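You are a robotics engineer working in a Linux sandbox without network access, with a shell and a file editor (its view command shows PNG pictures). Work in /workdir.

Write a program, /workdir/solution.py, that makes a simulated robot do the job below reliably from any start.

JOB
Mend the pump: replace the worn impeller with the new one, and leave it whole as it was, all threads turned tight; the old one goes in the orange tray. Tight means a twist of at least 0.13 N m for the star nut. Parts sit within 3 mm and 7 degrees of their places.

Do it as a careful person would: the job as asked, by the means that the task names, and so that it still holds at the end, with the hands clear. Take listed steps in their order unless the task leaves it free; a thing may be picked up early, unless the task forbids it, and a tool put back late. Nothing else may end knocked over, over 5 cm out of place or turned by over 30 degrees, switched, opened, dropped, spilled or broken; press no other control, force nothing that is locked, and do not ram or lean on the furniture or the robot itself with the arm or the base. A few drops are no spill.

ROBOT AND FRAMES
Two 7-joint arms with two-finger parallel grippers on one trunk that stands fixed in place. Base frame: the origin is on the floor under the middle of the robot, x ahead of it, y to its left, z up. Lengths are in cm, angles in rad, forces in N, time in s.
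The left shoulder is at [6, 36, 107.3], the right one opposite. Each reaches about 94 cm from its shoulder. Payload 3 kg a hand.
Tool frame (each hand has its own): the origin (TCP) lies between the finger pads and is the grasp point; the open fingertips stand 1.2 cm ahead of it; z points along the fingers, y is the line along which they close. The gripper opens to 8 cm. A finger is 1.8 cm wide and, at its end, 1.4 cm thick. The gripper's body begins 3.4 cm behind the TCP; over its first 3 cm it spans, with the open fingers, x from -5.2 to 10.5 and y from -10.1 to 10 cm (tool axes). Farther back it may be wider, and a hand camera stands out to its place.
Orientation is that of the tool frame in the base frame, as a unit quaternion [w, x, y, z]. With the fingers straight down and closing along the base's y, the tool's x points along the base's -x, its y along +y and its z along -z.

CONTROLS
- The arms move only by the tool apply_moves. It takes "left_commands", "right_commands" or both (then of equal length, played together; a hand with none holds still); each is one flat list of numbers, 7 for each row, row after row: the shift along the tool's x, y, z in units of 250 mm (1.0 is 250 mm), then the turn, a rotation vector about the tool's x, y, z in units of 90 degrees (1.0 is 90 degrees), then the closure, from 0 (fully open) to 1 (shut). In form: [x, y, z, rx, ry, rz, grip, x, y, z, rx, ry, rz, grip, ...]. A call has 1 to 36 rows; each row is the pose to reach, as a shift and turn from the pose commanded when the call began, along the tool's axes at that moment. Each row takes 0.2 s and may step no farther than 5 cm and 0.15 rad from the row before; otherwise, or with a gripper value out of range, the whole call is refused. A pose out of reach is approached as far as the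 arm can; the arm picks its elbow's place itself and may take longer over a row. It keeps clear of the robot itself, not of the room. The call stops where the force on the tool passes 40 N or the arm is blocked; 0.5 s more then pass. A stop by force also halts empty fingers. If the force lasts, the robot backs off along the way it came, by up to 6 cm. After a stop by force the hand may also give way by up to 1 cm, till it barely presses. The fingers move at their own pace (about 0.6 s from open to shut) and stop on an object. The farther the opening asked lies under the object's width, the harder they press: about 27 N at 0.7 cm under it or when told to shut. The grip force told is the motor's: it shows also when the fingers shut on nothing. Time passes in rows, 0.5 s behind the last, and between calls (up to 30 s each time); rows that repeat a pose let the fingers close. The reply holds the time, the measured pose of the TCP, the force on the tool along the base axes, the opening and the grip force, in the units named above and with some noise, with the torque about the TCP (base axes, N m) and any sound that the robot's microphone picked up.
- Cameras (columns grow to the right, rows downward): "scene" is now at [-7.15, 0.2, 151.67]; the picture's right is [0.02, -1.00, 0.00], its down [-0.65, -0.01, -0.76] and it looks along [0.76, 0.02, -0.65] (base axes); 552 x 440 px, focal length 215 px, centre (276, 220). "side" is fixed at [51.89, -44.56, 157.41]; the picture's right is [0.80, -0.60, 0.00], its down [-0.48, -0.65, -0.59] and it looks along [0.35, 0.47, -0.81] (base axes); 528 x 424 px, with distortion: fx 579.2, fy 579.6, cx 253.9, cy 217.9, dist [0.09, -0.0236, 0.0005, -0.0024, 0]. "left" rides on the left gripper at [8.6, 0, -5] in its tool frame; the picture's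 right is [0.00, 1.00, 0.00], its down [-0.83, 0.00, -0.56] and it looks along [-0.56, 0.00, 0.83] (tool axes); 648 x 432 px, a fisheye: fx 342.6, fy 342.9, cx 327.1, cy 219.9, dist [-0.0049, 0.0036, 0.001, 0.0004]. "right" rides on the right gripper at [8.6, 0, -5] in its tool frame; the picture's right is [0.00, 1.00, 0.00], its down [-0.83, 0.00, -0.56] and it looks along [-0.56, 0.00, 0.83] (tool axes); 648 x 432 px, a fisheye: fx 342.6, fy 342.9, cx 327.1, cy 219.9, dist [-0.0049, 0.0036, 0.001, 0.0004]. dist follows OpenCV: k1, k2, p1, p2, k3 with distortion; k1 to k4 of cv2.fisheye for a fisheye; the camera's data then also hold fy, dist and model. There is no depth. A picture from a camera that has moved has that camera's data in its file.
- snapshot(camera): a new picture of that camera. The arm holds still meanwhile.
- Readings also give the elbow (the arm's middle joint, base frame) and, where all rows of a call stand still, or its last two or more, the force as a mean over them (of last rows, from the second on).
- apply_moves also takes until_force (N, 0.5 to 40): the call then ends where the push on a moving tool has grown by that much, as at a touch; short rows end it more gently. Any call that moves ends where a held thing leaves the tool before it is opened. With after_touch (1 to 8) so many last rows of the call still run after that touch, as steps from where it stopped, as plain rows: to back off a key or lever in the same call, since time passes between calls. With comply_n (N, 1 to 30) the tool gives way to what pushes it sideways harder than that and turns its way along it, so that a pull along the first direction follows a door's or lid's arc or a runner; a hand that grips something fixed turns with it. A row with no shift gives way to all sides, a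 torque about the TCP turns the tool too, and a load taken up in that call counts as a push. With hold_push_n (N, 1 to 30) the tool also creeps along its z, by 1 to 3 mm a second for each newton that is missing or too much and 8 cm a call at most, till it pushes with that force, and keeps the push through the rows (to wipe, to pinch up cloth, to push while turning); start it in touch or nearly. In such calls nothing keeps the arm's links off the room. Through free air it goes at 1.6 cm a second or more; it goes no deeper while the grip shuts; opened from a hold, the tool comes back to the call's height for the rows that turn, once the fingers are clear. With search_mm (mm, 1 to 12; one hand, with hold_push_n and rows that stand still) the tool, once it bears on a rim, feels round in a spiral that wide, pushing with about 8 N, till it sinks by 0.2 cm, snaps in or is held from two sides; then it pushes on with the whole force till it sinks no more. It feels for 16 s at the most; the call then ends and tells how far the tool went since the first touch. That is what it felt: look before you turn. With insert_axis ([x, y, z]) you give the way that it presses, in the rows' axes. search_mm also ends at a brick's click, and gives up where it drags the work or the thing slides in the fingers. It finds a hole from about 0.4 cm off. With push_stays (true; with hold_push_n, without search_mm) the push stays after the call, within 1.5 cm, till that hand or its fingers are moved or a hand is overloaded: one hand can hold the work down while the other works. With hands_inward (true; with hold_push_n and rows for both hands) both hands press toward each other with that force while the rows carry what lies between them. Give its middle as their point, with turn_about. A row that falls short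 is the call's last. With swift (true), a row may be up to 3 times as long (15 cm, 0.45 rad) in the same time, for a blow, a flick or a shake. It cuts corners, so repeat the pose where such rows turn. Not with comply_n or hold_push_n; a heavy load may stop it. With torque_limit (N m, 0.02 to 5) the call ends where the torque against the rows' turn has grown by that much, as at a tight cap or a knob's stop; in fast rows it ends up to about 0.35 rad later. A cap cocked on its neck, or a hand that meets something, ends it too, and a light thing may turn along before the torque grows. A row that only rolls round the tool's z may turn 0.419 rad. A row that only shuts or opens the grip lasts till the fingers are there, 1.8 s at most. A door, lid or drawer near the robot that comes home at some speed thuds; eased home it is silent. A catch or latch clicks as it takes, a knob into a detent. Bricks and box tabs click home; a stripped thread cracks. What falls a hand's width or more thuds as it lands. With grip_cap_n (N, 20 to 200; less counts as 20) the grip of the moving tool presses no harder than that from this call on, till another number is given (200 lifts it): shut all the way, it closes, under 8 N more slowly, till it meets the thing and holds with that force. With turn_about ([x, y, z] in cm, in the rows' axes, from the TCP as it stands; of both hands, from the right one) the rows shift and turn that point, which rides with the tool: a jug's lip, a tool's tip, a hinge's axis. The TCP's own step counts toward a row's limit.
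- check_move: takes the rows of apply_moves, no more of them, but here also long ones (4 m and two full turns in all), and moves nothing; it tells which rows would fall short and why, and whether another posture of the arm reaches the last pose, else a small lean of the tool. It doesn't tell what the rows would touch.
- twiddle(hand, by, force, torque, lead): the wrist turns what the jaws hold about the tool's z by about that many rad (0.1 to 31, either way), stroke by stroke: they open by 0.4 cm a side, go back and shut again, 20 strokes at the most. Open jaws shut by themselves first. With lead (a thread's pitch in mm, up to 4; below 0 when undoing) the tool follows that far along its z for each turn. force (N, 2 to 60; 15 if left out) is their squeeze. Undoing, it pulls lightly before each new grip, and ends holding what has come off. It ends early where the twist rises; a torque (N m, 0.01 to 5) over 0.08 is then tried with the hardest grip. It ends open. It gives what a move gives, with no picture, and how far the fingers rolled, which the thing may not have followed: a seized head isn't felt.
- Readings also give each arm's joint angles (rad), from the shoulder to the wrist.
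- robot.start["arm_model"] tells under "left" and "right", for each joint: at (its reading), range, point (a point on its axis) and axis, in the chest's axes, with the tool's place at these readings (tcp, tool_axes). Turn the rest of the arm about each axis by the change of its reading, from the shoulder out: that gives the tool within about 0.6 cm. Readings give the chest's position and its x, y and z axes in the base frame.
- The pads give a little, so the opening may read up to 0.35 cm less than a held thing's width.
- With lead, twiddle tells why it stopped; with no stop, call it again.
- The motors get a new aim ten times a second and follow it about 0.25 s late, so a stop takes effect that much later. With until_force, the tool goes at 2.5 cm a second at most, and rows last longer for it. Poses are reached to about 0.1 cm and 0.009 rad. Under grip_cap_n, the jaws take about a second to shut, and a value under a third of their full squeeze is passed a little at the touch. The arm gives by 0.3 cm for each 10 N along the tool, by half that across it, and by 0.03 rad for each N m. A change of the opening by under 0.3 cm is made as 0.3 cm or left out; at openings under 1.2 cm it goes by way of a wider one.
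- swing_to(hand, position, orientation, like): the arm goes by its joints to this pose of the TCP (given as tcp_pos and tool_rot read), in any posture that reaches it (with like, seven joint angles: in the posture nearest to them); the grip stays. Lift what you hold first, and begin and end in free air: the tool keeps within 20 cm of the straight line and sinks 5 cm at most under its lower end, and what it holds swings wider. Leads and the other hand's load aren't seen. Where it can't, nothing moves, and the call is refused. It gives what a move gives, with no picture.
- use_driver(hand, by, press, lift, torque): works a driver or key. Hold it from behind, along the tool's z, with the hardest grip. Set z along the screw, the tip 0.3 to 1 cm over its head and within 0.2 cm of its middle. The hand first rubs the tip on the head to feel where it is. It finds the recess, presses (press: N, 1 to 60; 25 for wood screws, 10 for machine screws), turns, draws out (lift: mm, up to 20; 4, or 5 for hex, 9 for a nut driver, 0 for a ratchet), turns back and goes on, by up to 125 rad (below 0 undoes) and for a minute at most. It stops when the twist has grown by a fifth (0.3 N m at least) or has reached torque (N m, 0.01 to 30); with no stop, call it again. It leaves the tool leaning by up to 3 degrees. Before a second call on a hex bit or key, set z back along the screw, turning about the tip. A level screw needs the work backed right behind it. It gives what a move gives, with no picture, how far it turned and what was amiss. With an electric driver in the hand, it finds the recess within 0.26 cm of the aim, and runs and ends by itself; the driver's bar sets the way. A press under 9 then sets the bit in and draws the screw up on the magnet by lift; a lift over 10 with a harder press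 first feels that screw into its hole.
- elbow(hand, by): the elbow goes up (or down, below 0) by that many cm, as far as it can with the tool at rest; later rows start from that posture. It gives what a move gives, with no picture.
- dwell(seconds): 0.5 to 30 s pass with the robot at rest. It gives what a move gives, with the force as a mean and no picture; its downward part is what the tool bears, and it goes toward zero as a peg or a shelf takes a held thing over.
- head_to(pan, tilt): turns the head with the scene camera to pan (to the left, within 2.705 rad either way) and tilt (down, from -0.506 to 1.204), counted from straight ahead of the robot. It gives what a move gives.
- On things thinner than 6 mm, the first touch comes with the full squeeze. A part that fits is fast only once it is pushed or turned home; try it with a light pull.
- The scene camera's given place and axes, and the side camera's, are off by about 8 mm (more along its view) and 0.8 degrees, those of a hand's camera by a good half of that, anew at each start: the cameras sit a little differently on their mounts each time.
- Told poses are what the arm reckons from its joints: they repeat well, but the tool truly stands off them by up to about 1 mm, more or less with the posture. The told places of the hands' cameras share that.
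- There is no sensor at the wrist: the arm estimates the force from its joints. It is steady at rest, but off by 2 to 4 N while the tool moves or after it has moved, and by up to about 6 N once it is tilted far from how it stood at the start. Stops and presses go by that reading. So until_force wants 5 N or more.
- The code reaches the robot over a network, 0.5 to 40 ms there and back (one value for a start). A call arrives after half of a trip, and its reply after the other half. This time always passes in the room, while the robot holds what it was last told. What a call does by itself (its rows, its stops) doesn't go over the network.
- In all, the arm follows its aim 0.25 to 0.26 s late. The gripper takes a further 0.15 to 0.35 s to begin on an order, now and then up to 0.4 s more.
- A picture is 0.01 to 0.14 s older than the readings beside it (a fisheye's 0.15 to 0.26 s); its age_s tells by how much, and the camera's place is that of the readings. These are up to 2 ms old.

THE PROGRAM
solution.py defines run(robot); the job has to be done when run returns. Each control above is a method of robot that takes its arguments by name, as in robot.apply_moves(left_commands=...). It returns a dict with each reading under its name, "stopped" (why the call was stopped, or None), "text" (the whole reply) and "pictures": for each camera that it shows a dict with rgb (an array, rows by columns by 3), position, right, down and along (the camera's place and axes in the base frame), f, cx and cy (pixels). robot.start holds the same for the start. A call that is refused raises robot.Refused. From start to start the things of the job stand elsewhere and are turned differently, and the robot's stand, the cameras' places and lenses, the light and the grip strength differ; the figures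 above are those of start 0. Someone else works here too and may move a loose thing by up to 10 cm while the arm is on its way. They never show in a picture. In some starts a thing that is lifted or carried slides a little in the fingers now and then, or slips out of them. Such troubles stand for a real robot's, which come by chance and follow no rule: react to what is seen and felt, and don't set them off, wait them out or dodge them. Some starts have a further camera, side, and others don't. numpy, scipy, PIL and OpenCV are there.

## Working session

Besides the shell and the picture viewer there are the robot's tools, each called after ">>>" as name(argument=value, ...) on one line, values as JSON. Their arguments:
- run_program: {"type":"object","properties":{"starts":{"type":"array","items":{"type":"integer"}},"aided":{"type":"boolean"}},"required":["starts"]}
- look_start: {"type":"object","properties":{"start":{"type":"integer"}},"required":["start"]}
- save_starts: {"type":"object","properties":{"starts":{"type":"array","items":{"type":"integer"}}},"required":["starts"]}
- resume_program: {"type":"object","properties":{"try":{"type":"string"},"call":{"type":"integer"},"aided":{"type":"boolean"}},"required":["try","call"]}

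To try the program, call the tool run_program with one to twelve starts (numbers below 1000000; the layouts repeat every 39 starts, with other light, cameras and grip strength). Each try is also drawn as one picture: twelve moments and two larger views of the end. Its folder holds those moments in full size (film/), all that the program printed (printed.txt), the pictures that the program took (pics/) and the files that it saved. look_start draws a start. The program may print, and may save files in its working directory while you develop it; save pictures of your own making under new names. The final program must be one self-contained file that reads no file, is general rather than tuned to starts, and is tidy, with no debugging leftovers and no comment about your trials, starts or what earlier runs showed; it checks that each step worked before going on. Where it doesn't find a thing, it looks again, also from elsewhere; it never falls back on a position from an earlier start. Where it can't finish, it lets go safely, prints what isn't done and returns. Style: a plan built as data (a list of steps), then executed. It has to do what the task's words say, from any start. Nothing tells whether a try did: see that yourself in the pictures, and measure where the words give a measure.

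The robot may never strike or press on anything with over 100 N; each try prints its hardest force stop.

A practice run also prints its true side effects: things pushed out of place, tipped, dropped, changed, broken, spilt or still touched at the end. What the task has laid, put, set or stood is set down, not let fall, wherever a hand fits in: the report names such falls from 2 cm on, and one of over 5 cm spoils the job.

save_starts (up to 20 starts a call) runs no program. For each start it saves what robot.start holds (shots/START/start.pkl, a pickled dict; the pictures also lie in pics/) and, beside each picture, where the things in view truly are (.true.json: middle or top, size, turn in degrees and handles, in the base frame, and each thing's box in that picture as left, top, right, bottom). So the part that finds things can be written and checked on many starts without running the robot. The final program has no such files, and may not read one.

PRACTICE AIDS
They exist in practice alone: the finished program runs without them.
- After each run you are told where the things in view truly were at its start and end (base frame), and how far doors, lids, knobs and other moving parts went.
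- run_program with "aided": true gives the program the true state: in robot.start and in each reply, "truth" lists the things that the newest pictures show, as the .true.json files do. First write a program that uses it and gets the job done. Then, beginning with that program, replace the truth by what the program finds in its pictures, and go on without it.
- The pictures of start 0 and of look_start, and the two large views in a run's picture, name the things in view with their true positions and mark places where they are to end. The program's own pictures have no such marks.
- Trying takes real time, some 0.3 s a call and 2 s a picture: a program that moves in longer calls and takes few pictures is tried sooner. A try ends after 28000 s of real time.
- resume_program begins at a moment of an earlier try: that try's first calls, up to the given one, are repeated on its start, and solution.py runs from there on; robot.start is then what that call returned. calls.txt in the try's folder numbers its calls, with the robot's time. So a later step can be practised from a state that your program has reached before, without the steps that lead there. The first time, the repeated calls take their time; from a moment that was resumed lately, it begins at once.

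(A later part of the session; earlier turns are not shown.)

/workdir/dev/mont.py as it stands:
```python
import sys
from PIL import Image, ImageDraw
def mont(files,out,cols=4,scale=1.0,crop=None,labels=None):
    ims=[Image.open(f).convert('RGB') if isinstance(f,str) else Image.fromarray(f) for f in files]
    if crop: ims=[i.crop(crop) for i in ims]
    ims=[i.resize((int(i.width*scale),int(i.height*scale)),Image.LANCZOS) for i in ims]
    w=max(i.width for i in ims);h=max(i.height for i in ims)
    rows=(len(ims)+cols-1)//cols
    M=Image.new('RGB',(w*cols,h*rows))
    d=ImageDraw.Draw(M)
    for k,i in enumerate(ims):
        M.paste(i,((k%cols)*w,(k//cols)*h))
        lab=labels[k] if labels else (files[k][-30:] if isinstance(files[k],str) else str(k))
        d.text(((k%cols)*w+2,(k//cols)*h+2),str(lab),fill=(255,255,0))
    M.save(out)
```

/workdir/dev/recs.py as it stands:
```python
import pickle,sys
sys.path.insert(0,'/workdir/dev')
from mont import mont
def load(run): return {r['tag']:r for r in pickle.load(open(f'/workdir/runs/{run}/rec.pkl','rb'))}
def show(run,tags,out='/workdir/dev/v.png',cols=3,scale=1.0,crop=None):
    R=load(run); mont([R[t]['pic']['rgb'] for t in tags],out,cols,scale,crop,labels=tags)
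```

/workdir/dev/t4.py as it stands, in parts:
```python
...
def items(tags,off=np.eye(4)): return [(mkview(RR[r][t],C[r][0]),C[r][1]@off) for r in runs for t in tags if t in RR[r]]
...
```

```bash
cd /workdir; python3 -c "
import sys; sys.path.insert(0,'dev')
from recs import *
R=load('012_start1'); print(list(R))
R=load('011_start17'); print(list(R))
show('012_start1',['over','y30','y-70','y-170','nut0 above','nut0 held','nut0 down','nut0 parked','no nuts'],cols=3)
"; sed -n 1,60p dev/e7.py
```

```text
['over', 'y30', 'y-70', 'y-170', 'nut0 above', 'nut0 at', 'nut0 held', 'nut0 up', 'nut0 down', 'nut0 parked', 'nut1 above', 'nut1 at', 'nut1 held', 'nut1 up', 'nut1 down', 'nut1 parked', 'nut2 above', 'nut2 at', 'nut2 held', 'nut2 up', 'nut2 down', 'nut2 parked', 'no nuts', 'housing held', 'housing up', 'housing down', 'housing parked', 'open0', 'open-80', 'open-160', 'keeper held', 'keeper up', 'keeper down', 'keeper parked', 'no keeper', 'no keeper top', 'worn held', 'worn up', 'worn down', 'worn parked', 'bare0', 'bare-80', 'bare-160', 'bare top']
['over', 'y50', 'y-60', 'y-170', 'tilt']
d=math.radians
def strokes(L,sweep,nrow,n,G,O,**kw):
    ax=L.R.T@np.array([0,0,1.])
    if abs(ax[2])>0.995: ax=np.array([0,0,-1.])
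    def row(a,g): return [0,0,0]+list(map(float,ax*a/(np.pi/2)))+[g]
    rows=[]
    for s in range(n):
        rows+=row(0,G)
        for k in range(1,nrow+1): rows+=row(sweep*k/nrow,G)
        rows+=row(sweep,O)
        for k in range(nrow-1,-1,-1): rows+=row(sweep*k/nrow,O)
    L.grip=O
    return L.call(rows,**kw)
def run(robot):
    L=Arm(robot,'left'); R=Arm(robot,'right')
    rec=[]
    def snap(tag,cam=None):
        p=L.snap(cam); rec.append(dict(tag=tag,pic=p,p=L.p,R=L.R,gap=L.get('finger_gap'),truth=L.shot['truth'],q=L.get('joint angles')))
        pickle.dump(rec,open('rec.pkl','wb'))
    def park(xy,h,Rm,tag,up=90):
        L.go([L.p[0],L.p[1],up],step=2); L.go([xy[0],xy[1],up-2],Rm); L.go([xy[0],xy[1],75.1+h+0.6],Rm,hold=1)
        L.go([xy[0],xy[1],75.1+h-0.5],Rm,step=0.25,until_force=5); L.say('down'); snap(tag+' down'); L.jaw(L.get('finger_gap')+1.0); L.go(L.p+[0,0,4]); snap(tag+' parked'); L.go(L.p+[0,0,8])
    h=thing(robot.start,'pump housing')[0]['centre']; c=np.array([h[0]+0.5,h[1]])
    G=1-1.2/8; O=1-2.45/8
    R.go([45,-38,105],down(0)); L.last=R.last
    L.go([c[0]-5,c[1],106],down(0),hold=1); snap('over')
    for y in (30,-70,-170):
        L.go([c[0]-1,c[1]+0.5,89],down(d(y)),hold=1,turn=0.13 if y==30 else 0.41); snap('y%d'%y)
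    N=('pump housing','drain pump motor','impeller keeper','worn impeller')
    for k,(ang,mid) in enumerate(((-125,-125),(125,-55),(0,0))):
        n=np.array([c[0]+4.2*math.cos(d(ang)),c[1]+4.2*math.sin(d(ang)),83.85])
        t=0; sw=95.9; kw={}
        if np.hypot(n[0]-6,n[1]-36)>78.5 and ang==0: t=d(22); mid=-15; sw=85; n[2]+=0.2; kw={'swift':True}
        L.grip=O; y0=d(mid-sw/2)
        L.go([n[0]-2,n[1],90],down(y0,t)); L.go(n+[0,0,2.5],down(y0,t),hold=1); snap('nut%d above'%k); L.go(n,down(y0,t),step=1,hold=1); L.say('at'); snap('nut%d at'%k)
        done=0
        while done<2380:
            strokes(L,d(sw),4,3,G,O,**kw); done+=3*sw
            assert not L.last['stopped']
            L.go(n+[0,0,min(0.5,0.08*done/360)],down(y0,t))
        print(L.get('joint angles'))
        L.jaw(0); snap('nut%d held'%k); L.go(L.p+[0,0,1],step=0.5); L.say('pull'); snap('nut%d up'%k); assert L.get('force')[2]>-4
        park(c+[-11,18+4.5*k],1.45+(0.1 if t else 0),down(0,t),'nut%d'%k)
    L.grip=0.5
    L.go([c[0]-1,c[1],89],down(0),hold=1); snap('no nuts')
    L.go([c[0],c[1],86.5],down(0),hold=1); L.go([c[0],c[1],83.8],down(0),step=1,hold=1); L.say('at'); L.jaw(0); L.say('grip'); snap('housing held'); tr(L.shot,N)
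    L.go(L.p+[0,0,1],step=0.25); L.say('up1'); tr(L.last,N)
    L.go(L.p+[0,0,4],step=0.5); L.say('up5'); snap('housing up'); tr(L.shot,N)
    park(c+[1,21],4.1,down(0),'housing')
    L.jaw(8)
    for y in (0,-80,-160):
        L.go([c[0]-0.5,c[1],88],down(d(y)),hold=1); snap('open%d'%y)
    L.go([c[0]-0.5,c[1],88],down(0))
    print(L.shot['truth'])
    def pull(name,z,tag):
        L.grip=1-2.4/8
        L.go([c[0],c[1],86],down(0),hold=1); L.go([c[0],c[1],z],down(0),step=1,hold=1); L.jaw(0); L.say('grip'); snap(tag+' held')
        def lift():
            for i in range(4):
                L.go(L.p+[0,0,0.25],step=0.1); L.say('pull'); print(extra(L.last)); tr(L.last,N)
```

View /workdir/dev/v.png

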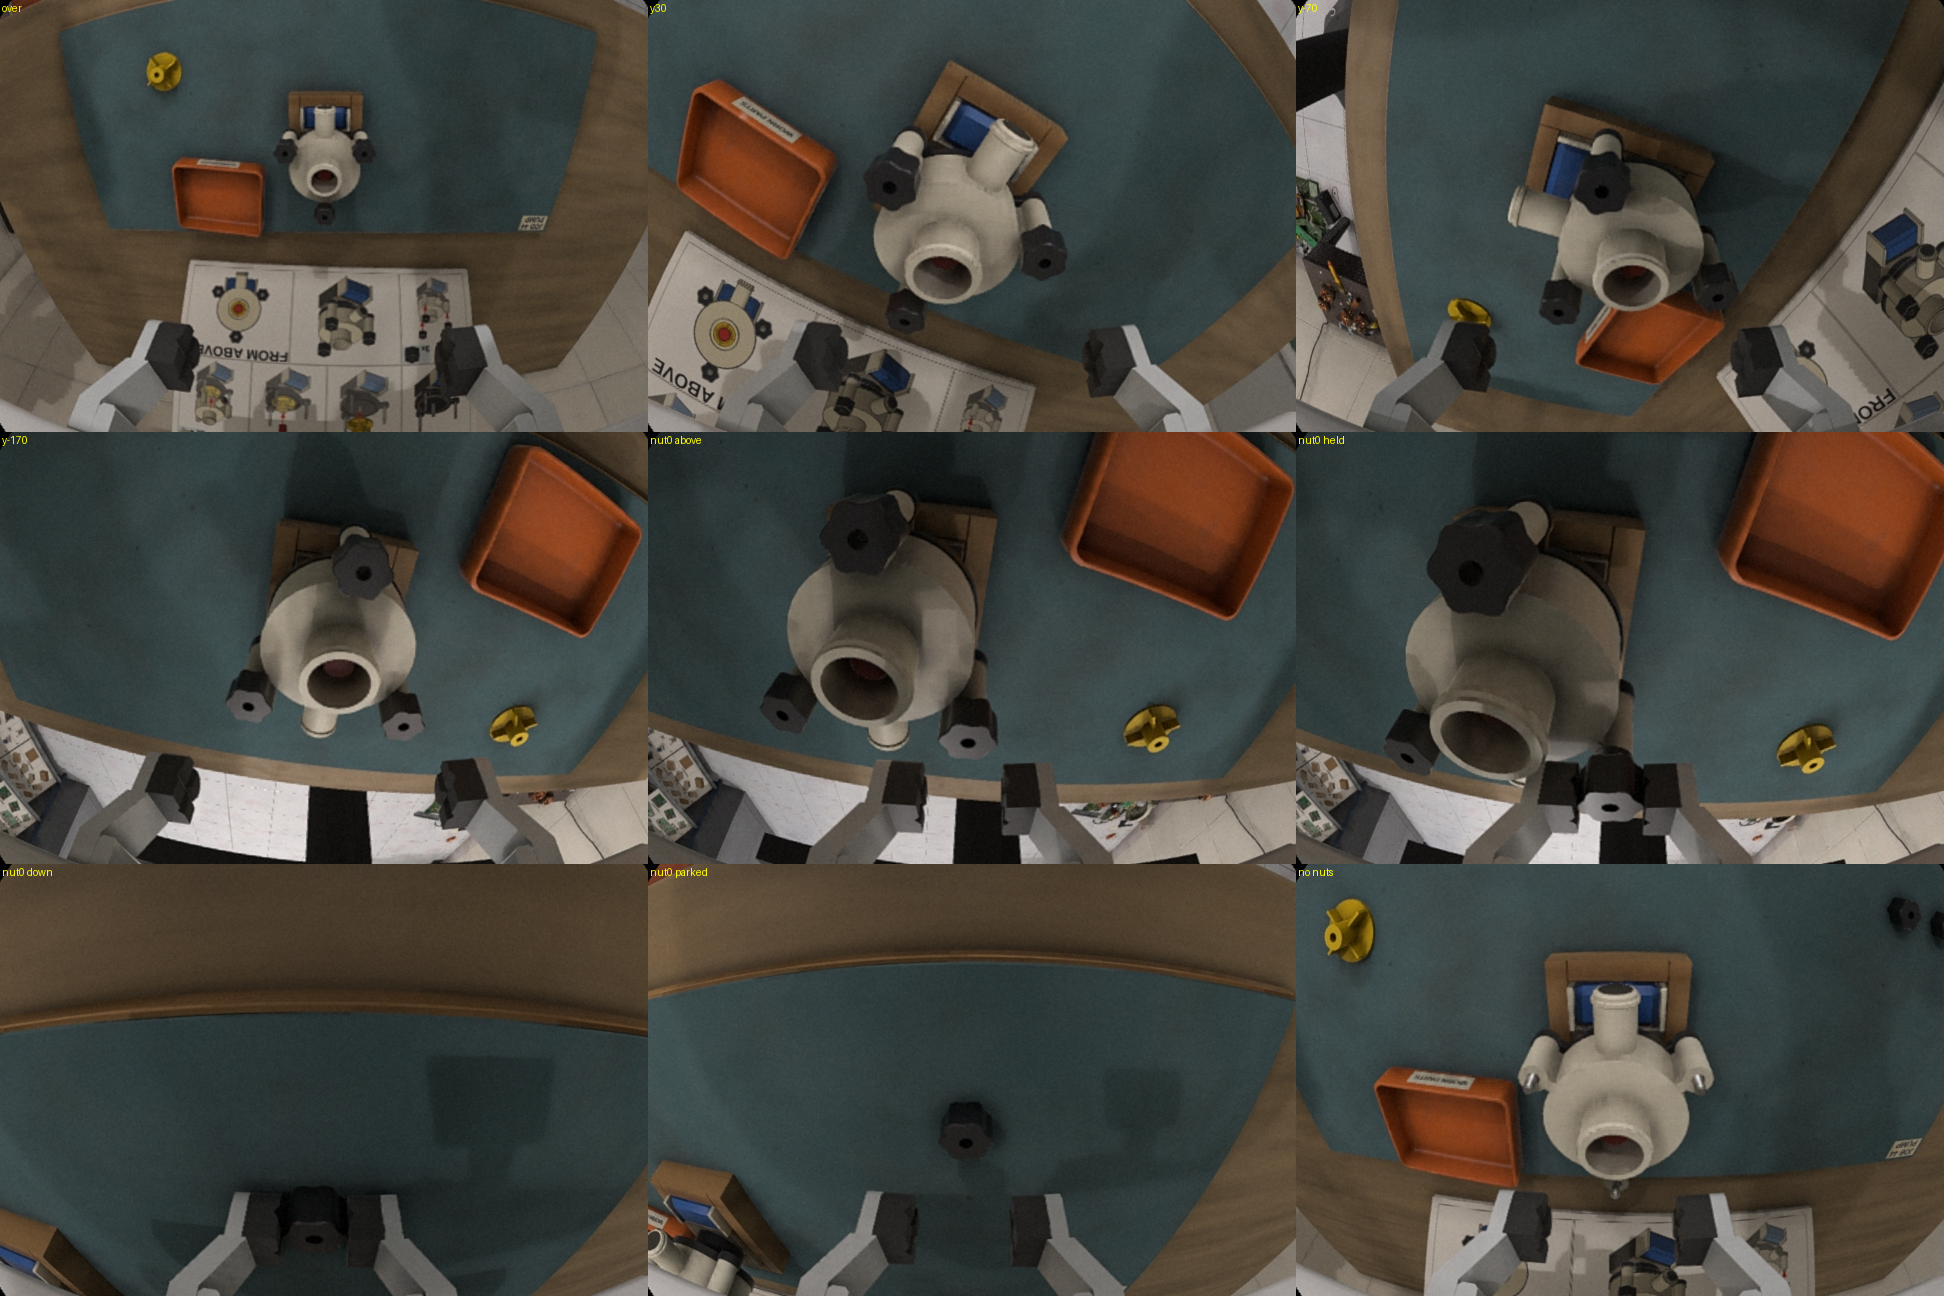

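```bash
cd /workdir; grep -E "^(before|after|tq|dwell|strokes 9|strokes 8|nut touch|hous|nut search)" runs/014_start1/printed.txt | cut -c1-175 | sed -e 's/z \[[^]]*\] //' | head -50; python3 -c "
import pickle
s=pickle.load(open('shots/0/start.pkl','rb'))
print([k for k in s]); print(str(s['arm_model'])[:900]); print(s['chest axes'], s['left_tool_rot'], s['left_tcp_pos'])
print({k:v for k,v in s['pictures']['scene'].items() if k!='rgb'})
"; grep -E "^(push|relax|seat|imp search)" runs/013_start1/printed.txt | cut -c1-175 | sed -e 's/z \[[^]]*\] //'
```

```text
hous search t 455.1 p [76.92, 16.0, 83.88] F [0.9, 0.3, -0.5] T [-0.02, -0.22, 0.01] gap 2.95 gf 38.8 stop stopped in row 2 (left hand): it sank and bea
hous seat t 456.4 p [76.92, 15.99, 83.86] F [-0.9, 0.2, -0.1] T [-0.05, -0.16, 0.03] gap 2.95 gf 39.1 stop stopped in row 4 (left hand): the force on the
nut touch t 521.6 p [74.57, 12.52, 84.36] F [-3.7, -1.2, 2.1] T [0.25, -0.43, -0.07] gap 1.96 gf 39.2 stop stopped in row 8 (left hand): the force on t
strokes 8 t 600.2 p [74.64, 12.45, 83.98] F [-0.1, 0.9, -0.5] T [-0.04, -0.03, 0.07] gap 2.42 gf 0.0 stop None
strokes 9 t 606.2 p [74.58, 12.63, 83.89] F [-1.8, -1.4, 0.0] T [0.08, -0.34, 0.01] gap 2.46 gf 0.1 stop stopped in row 16 (left hand): the torque grew 
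dwell t 607.8 p [74.55, 12.52, 83.92] F [-1.3, -1.1, 0.2] T [0.11, -0.16, 0.1] gap 2.46 gf 0.0 stop None
dwell t 609.4 p [74.55, 12.52, 83.92] F [-1.3, -1.1, 0.2] T [0.11, -0.15, 0.09] gap 2.46 gf 0.1 stop None
dwell t 610.9 p [74.55, 12.52, 83.92] F [-1.3, -1.0, 0.2] T [0.1, -0.15, 0.09] gap 2.46 gf 0.1 stop None
dwell open t 613.1 p [74.55, 12.51, 83.92] F [-1.3, -1.0, 0.2] T [0.11, -0.14, 0.09] gap 2.46 gf 0.0 stop None
dwell open t 614.7 p [74.55, 12.52, 83.92] F [-1.3, -1.1, 0.1] T [0.11, -0.16, 0.09] gap 2.46 gf 0.1 stop None
before t 619.7 p [74.63, 12.53, 83.9] F [-2.3, -0.9, 1.3] T [0.07, -0.05, 0.16] gap 1.98 gf 38.4 stop None
tq 0.2 yaw -7.8 t 621.2 p [74.65, 12.61, 83.88] F [-1.1, -0.6, -0.8] T [0.03, -0.26, -0.01] gap 1.94 gf 39.5 stop stopped in row 5 (left hand): the tor
after t 622.8 p [74.65, 12.61, 83.88] F [-1.1, -1.2, -0.8] T [0.05, -0.22, 0.06] gap 1.94 gf 39.3 stop None
before t 627.5 p [74.61, 12.5, 83.84] F [-1.7, -1.2, -0.5] T [0.04, -0.1, 0.0] gap 1.98 gf 38.7 stop None
tq 0.3 yaw -8.9 t 629.5 p [74.64, 12.62, 83.81] F [-0.9, -0.5, 0.6] T [0.11, -0.03, -0.05] gap 1.94 gf 38.6 stop stopped in row 5 (left hand): the torque gr
after t 631.1 p [74.64, 12.62, 83.81] F [-0.5, -1.0, 0.2] T [0.13, -0.07, 0.03] gap 1.94 gf 39.5 stop None
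before t 636.2 p [74.59, 12.55, 83.88] F [-2.0, -0.3, 0.0] T [0.06, -0.18, 0.03] gap 1.98 gf 38.9 stop None
tq 0.45 yaw -16.8 t 639.4 p [74.57, 12.54, 83.88] F [-3.7, 1.2, 0.4] T [-0.04, -0.23, 0.06] gap 1.94 gf 39.8 stop stopped in row 9 (left hand): the torque g
after t 640.9 p [74.57, 12.55, 83.88] F [-2.6, -0.3, -1.1] T [-0.16, -0.26, 0.09] gap 1.94 gf 39.2 stop None
before t 646.0 p [74.58, 12.55, 83.86] F [-3.1, -0.3, -2.4] T [0.0, -0.11, 0.06] gap 2.0 gf 38.7 stop None
tq 0.7 yaw -39.7 t 651.4 p [74.58, 12.55, 83.86] F [-3.9, 2.6, -0.5] T [-0.17, 0.06, 0.37] gap 2.0 gf 39.4 stop None
after t 652.9 p [74.59, 12.54, 83.86] F [-3.7, 2.5, -0.6] T [-0.19, 0.06, 0.34] gap 2.0 gf 38.5 stop None
before t 658.7 p [74.62, 12.54, 83.84] F [-2.3, -0.9, 0.2] T [0.08, -0.14, 0.0] gap 2.0 gf 39.0 stop None
tq 1.0 yaw -39.6 t 663.2 p [74.61, 12.54, 83.83] F [-5.0, -1.9, 1.1] T [0.37, -0.05, 0.38] gap 2.0 gf 38.9 stop None
after t 664.7 p [74.62, 12.54, 83.83] F [-4.0, -1.9, 0.8] T [0.33, -0.05, 0.32] gap 2.0 gf 38.8 stop None
before t 670.6 p [74.62, 12.47, 83.84] F [-3.7, 0.0, -1.4] T [-0.01, -0.4, 0.09] gap 2.0 gf 38.9 stop None
tq 2.0 yaw -39.4 t 674.8 p [74.63, 12.56, 83.85] F [-1.5, -0.3, -0.4] T [-0.28, -0.43, 0.3] gap 2.0 gf 38.7 stop None
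after t 676.3 p [74.63, 12.56, 83.85] F [-2.8, 1.5, 0.3] T [-0.15, -0.41, 0.18] gap 2.0 gf 39.0 stop None
nut search t 700.8 p [74.65, 19.44, 84.27] F [-2.6, -1.4, 2.3] T [0.4, -0.21, 0.21] gap 2.0 gf 38.6 stop stopped in row 2 (left hand): it sank and bear
strokes 8 t 777.6 p [74.69, 19.47, 83.9] F [-0.8, -0.7, 1.2] T [0.01, -0.06, 0.05] gap 2.42 gf 0.0 stop None
strokes 9 t 785.4 p [74.65, 19.48, 83.82] F [-2.4, -0.3, 0.8] T [0.09, -0.36, -0.03] gap 2.46 gf 0.1 stop stopped in row 16 (left hand): the torque grew
dwell t 787.0 p [74.64, 19.44, 83.8] F [-2.6, -1.3, 0.8] T [0.25, -0.31, -0.08] gap 2.46 gf 0.1 stop None
dwell t 788.5 p [74.64, 19.44, 83.8] F [-2.7, -1.2, 0.7] T [0.24, -0.31, -0.08] gap 2.46 gf 0.1 stop None
dwell t 790.1 p [74.64, 19.43, 83.8] F [-2.7, -1.3, 0.7] T [0.23, -0.31, -0.08] gap 2.46 gf 0.0 stop None
dwell open t 792.3 p [74.64, 19.43, 83.8] F [-2.6, -1.3, 0.7] T [0.23, -0.31, -0.08] gap 2.46 gf 0.1 stop None
dwell open t 793.9 p [74.64, 19.43, 83.8] F [-2.6, -1.3, 0.7] T [0.23, -0.3, -0.08] gap 2.46 gf 0.1 stop None
nut touch t 841.9 p [81.28, 15.92, 84.65] F [-1.4, -0.5, 1.7] T [0.03, -0.11, 0.13] gap 2.0 gf 39.5 stop stopped in row 7 (left hand): the force on the 
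strokes 8 t 918.0 p [81.28, 16.0, 84.37] F [-1.4, -0.2, 1.2] T [-0.16, -0.2, 0.14] gap 2.46 gf 0.0 stop None
strokes 9 t 928.7 p [81.11, 15.95, 84.15] F [-1.1, 0.2, -0.3] T [0.01, -0.17, 0.01] gap 2.46 gf 0.0 stop None
dwell t 932.6 p [81.34, 16.03, 84.2] F [-1.3, 1.6, 0.0] T [0.18, -0.08, 0.04] gap 1.98 gf 32.1 stop None
dwell t 934.2 p [81.34, 16.02, 84.2] F [-1.3, 1.5, 0.0] T [0.18, -0.08, 0.04] gap 1.98 gf 31.7 stop None
dwell t 935.7 p [81.34, 16.01, 84.2] F [-1.1, 1.5, -0.1] T [0.19, -0.1, 0.0] gap 1.98 gf 31.8 stop None
dwell open t 938.4 p [81.33, 15.96, 84.22] F [-1.2, -0.9, 0.2] T [0.12, -0.17, 0.01] gap 2.49 gf 0.1 stop None
dwell open t 939.9 p [81.33, 15.96, 84.22] F [-1.3, -0.9, 0.2] T [0.11, -0.18, 0.01] gap 2.49 gf 0.0 stop None
before t 943.7 p [81.22, 15.96, 83.84] F [-1.9, 0.6, 0.4] T [-0.01, -0.02, -0.11] gap 2.0 gf 39.3 stop None
tq 0.3 yaw -2.2 t 944.7 p [81.23, 15.96, 83.84] F [-2.9, 0.5, -0.2] T [0.21, -0.28, 0.03] gap 2.0 gf 38.9 stop stopped in row 3 (left hand): the torque
after t 946.2 p [81.23, 15.96, 83.84] F [-2.9, 1.9, -0.2] T [0.22, -0.29, 0.13] gap 2.0 gf 39.6 stop None
before t 951.3 p [81.28, 15.99, 83.85] F [0.6, -1.0, -0.3] T [0.17, -0.04, -0.03] gap 2.0 gf 39.1 stop None
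tq 0.3 yaw -3.2 t 952.4 p [81.21, 15.93, 83.86] F [-2.2, 2.0, 1.8] T [-0.34, 0.13, -0.05] gap 2.0 gf 38.7 stop stopped in row 3 (left hand): the torque
after t 953.9 p [81.21, 15.93, 83.86] F [-2.6, 2.3, 1.3] T [-0.32, 0.13, 0.0] gap 2.0 gf 39.2 stop None
['stopped', 'text', 'time_s', 'left_tcp_pos', 'left_tool_rot', 'left_force', 'left_torque', 'left_finger_gap', 'left_grasp_force', 'left_joint angles', 'left_elbow', 'right_tcp_pos', 'right_tool_rot', 'right_force', 'right_torque', 'right_finger_gap', 'right_grasp_force', 'right_joint angles', 'right_elbow', 'chest position', 'chest axes', 'head pan, tilt', 'pictures', 'arm_model']
{'left': {'at': [0.12584, -0.35029, 0.13771, 2.40349, 0.05341, 1.08577, 0.23021], 'range': [[-2.86234, 2.86234], [-1.72788, 1.72788], [-2.86234, 2.86234], [0.10472, 3.03687], [-2.86234, 2.86234], [-0.57596, 3.12414], [-3.64774, 2.07694]], 'point': [[6.0, 36.0, 0.0], [6.0, 36.0, 0.0], [-4.76, 37.36, 29.68], [2.71, 35.27, 32.49], [39.43, 26.21, 21.87], [39.43, 26.21, 21.87], [48.0, 24.2, 11.17]], 'axis': [[0.0, 0.0, -1.0], [0.1255, 0.9921, 0.0], [0.3404, -0.0431, -0.9393], [0.2522, 0.9665, 0.0471], [-0.8613, 0.202, 0.4662], [0.2283, 0.9736, -0.0001], [0.0, 0.0001, 1.0]], 'slides': [False, False, False, False, False, False, False], 'tcp': [48.0, 24.2, 1.17], 'tool_axes': [[-1.0, 0.0002, 0.0], [0.0002, 1.0, -0.0001], [0.0, -0.0001, -1.0]]}, 'right': {'at': [0.30037, -0.0829, 0.08762, 2.29511, 0.00855, 0.92869, 0.38153], 'range': [[-2.86234, 2.86234], [-1.72788, 1.72788], [-2.86234, 2.86234],
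[[1.0, -0.0004, 0.0], [0.0004, 1.0, 0.0], [0.0, 0.0, 1.0]] [0.0, 0.0, 1.0, 0.0] [48.01, 24.17, 108.46]
{'position': array([ -7.15,   0.2 , 151.67]), 'right': array([ 0.0204, -0.9998,  0.    ]), 'down': array([-0.6504, -0.0133, -0.7595]), 'along': array([ 0.7594,  0.0155, -0.6505]), 'f': 215.2, 'cx': 276.0, 'cy': 220.0, 'age_s': 0.097}
imp search t 514.0 p [77.0, 15.99, 82.18] F [-1.1, -0.1, 5.0] T [0.21, -0.14, 0.23] gap 1.56 gf 39.5 stop stopped in row 2 (left hand): it sank and bea
seat t 515.1 p [77.01, 15.98, 82.19] F [-1.0, -0.3, 4.5] T [0.22, -0.14, 0.23] gap 1.56 gf 39.2 stop stopped in row 3 (left hand): the force on the too
push 5 t 569.7 p [77.07, 16.0, 83.38] F [-1.2, 0.0, 0.3] T [0.02, -0.04, 0.12] gap 1.28 gf 39.6 stop stopped in row 9 (left hand): the force on the tool
push 10 t 572.2 p [77.06, 15.97, 83.14] F [-0.5, -0.8, 1.6] T [0.1, 0.0, 0.09] gap 1.28 gf 38.9 stop stopped in row 10 (left hand): the force on the too
push 15 t 574.7 p [77.07, 15.97, 83.13] F [-0.5, -1.7, 1.8] T [0.16, -0.08, 0.06] gap 1.28 gf 38.8 stop stopped in row 10 (left hand): the force on the 
push 20 t 577.7 p [77.04, 15.99, 82.98] F [-0.5, -1.3, 1.1] T [0.15, -0.14, 0.0] gap 1.28 gf 38.6 stop stopped in row 12 (left hand): the force on the t
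relax t 578.5 p [76.99, 15.99, 83.0] F [1.7, -2.5, -5.5] T [0.14, -0.2, 0.08] gap 1.28 gf 38.4 stop None
```

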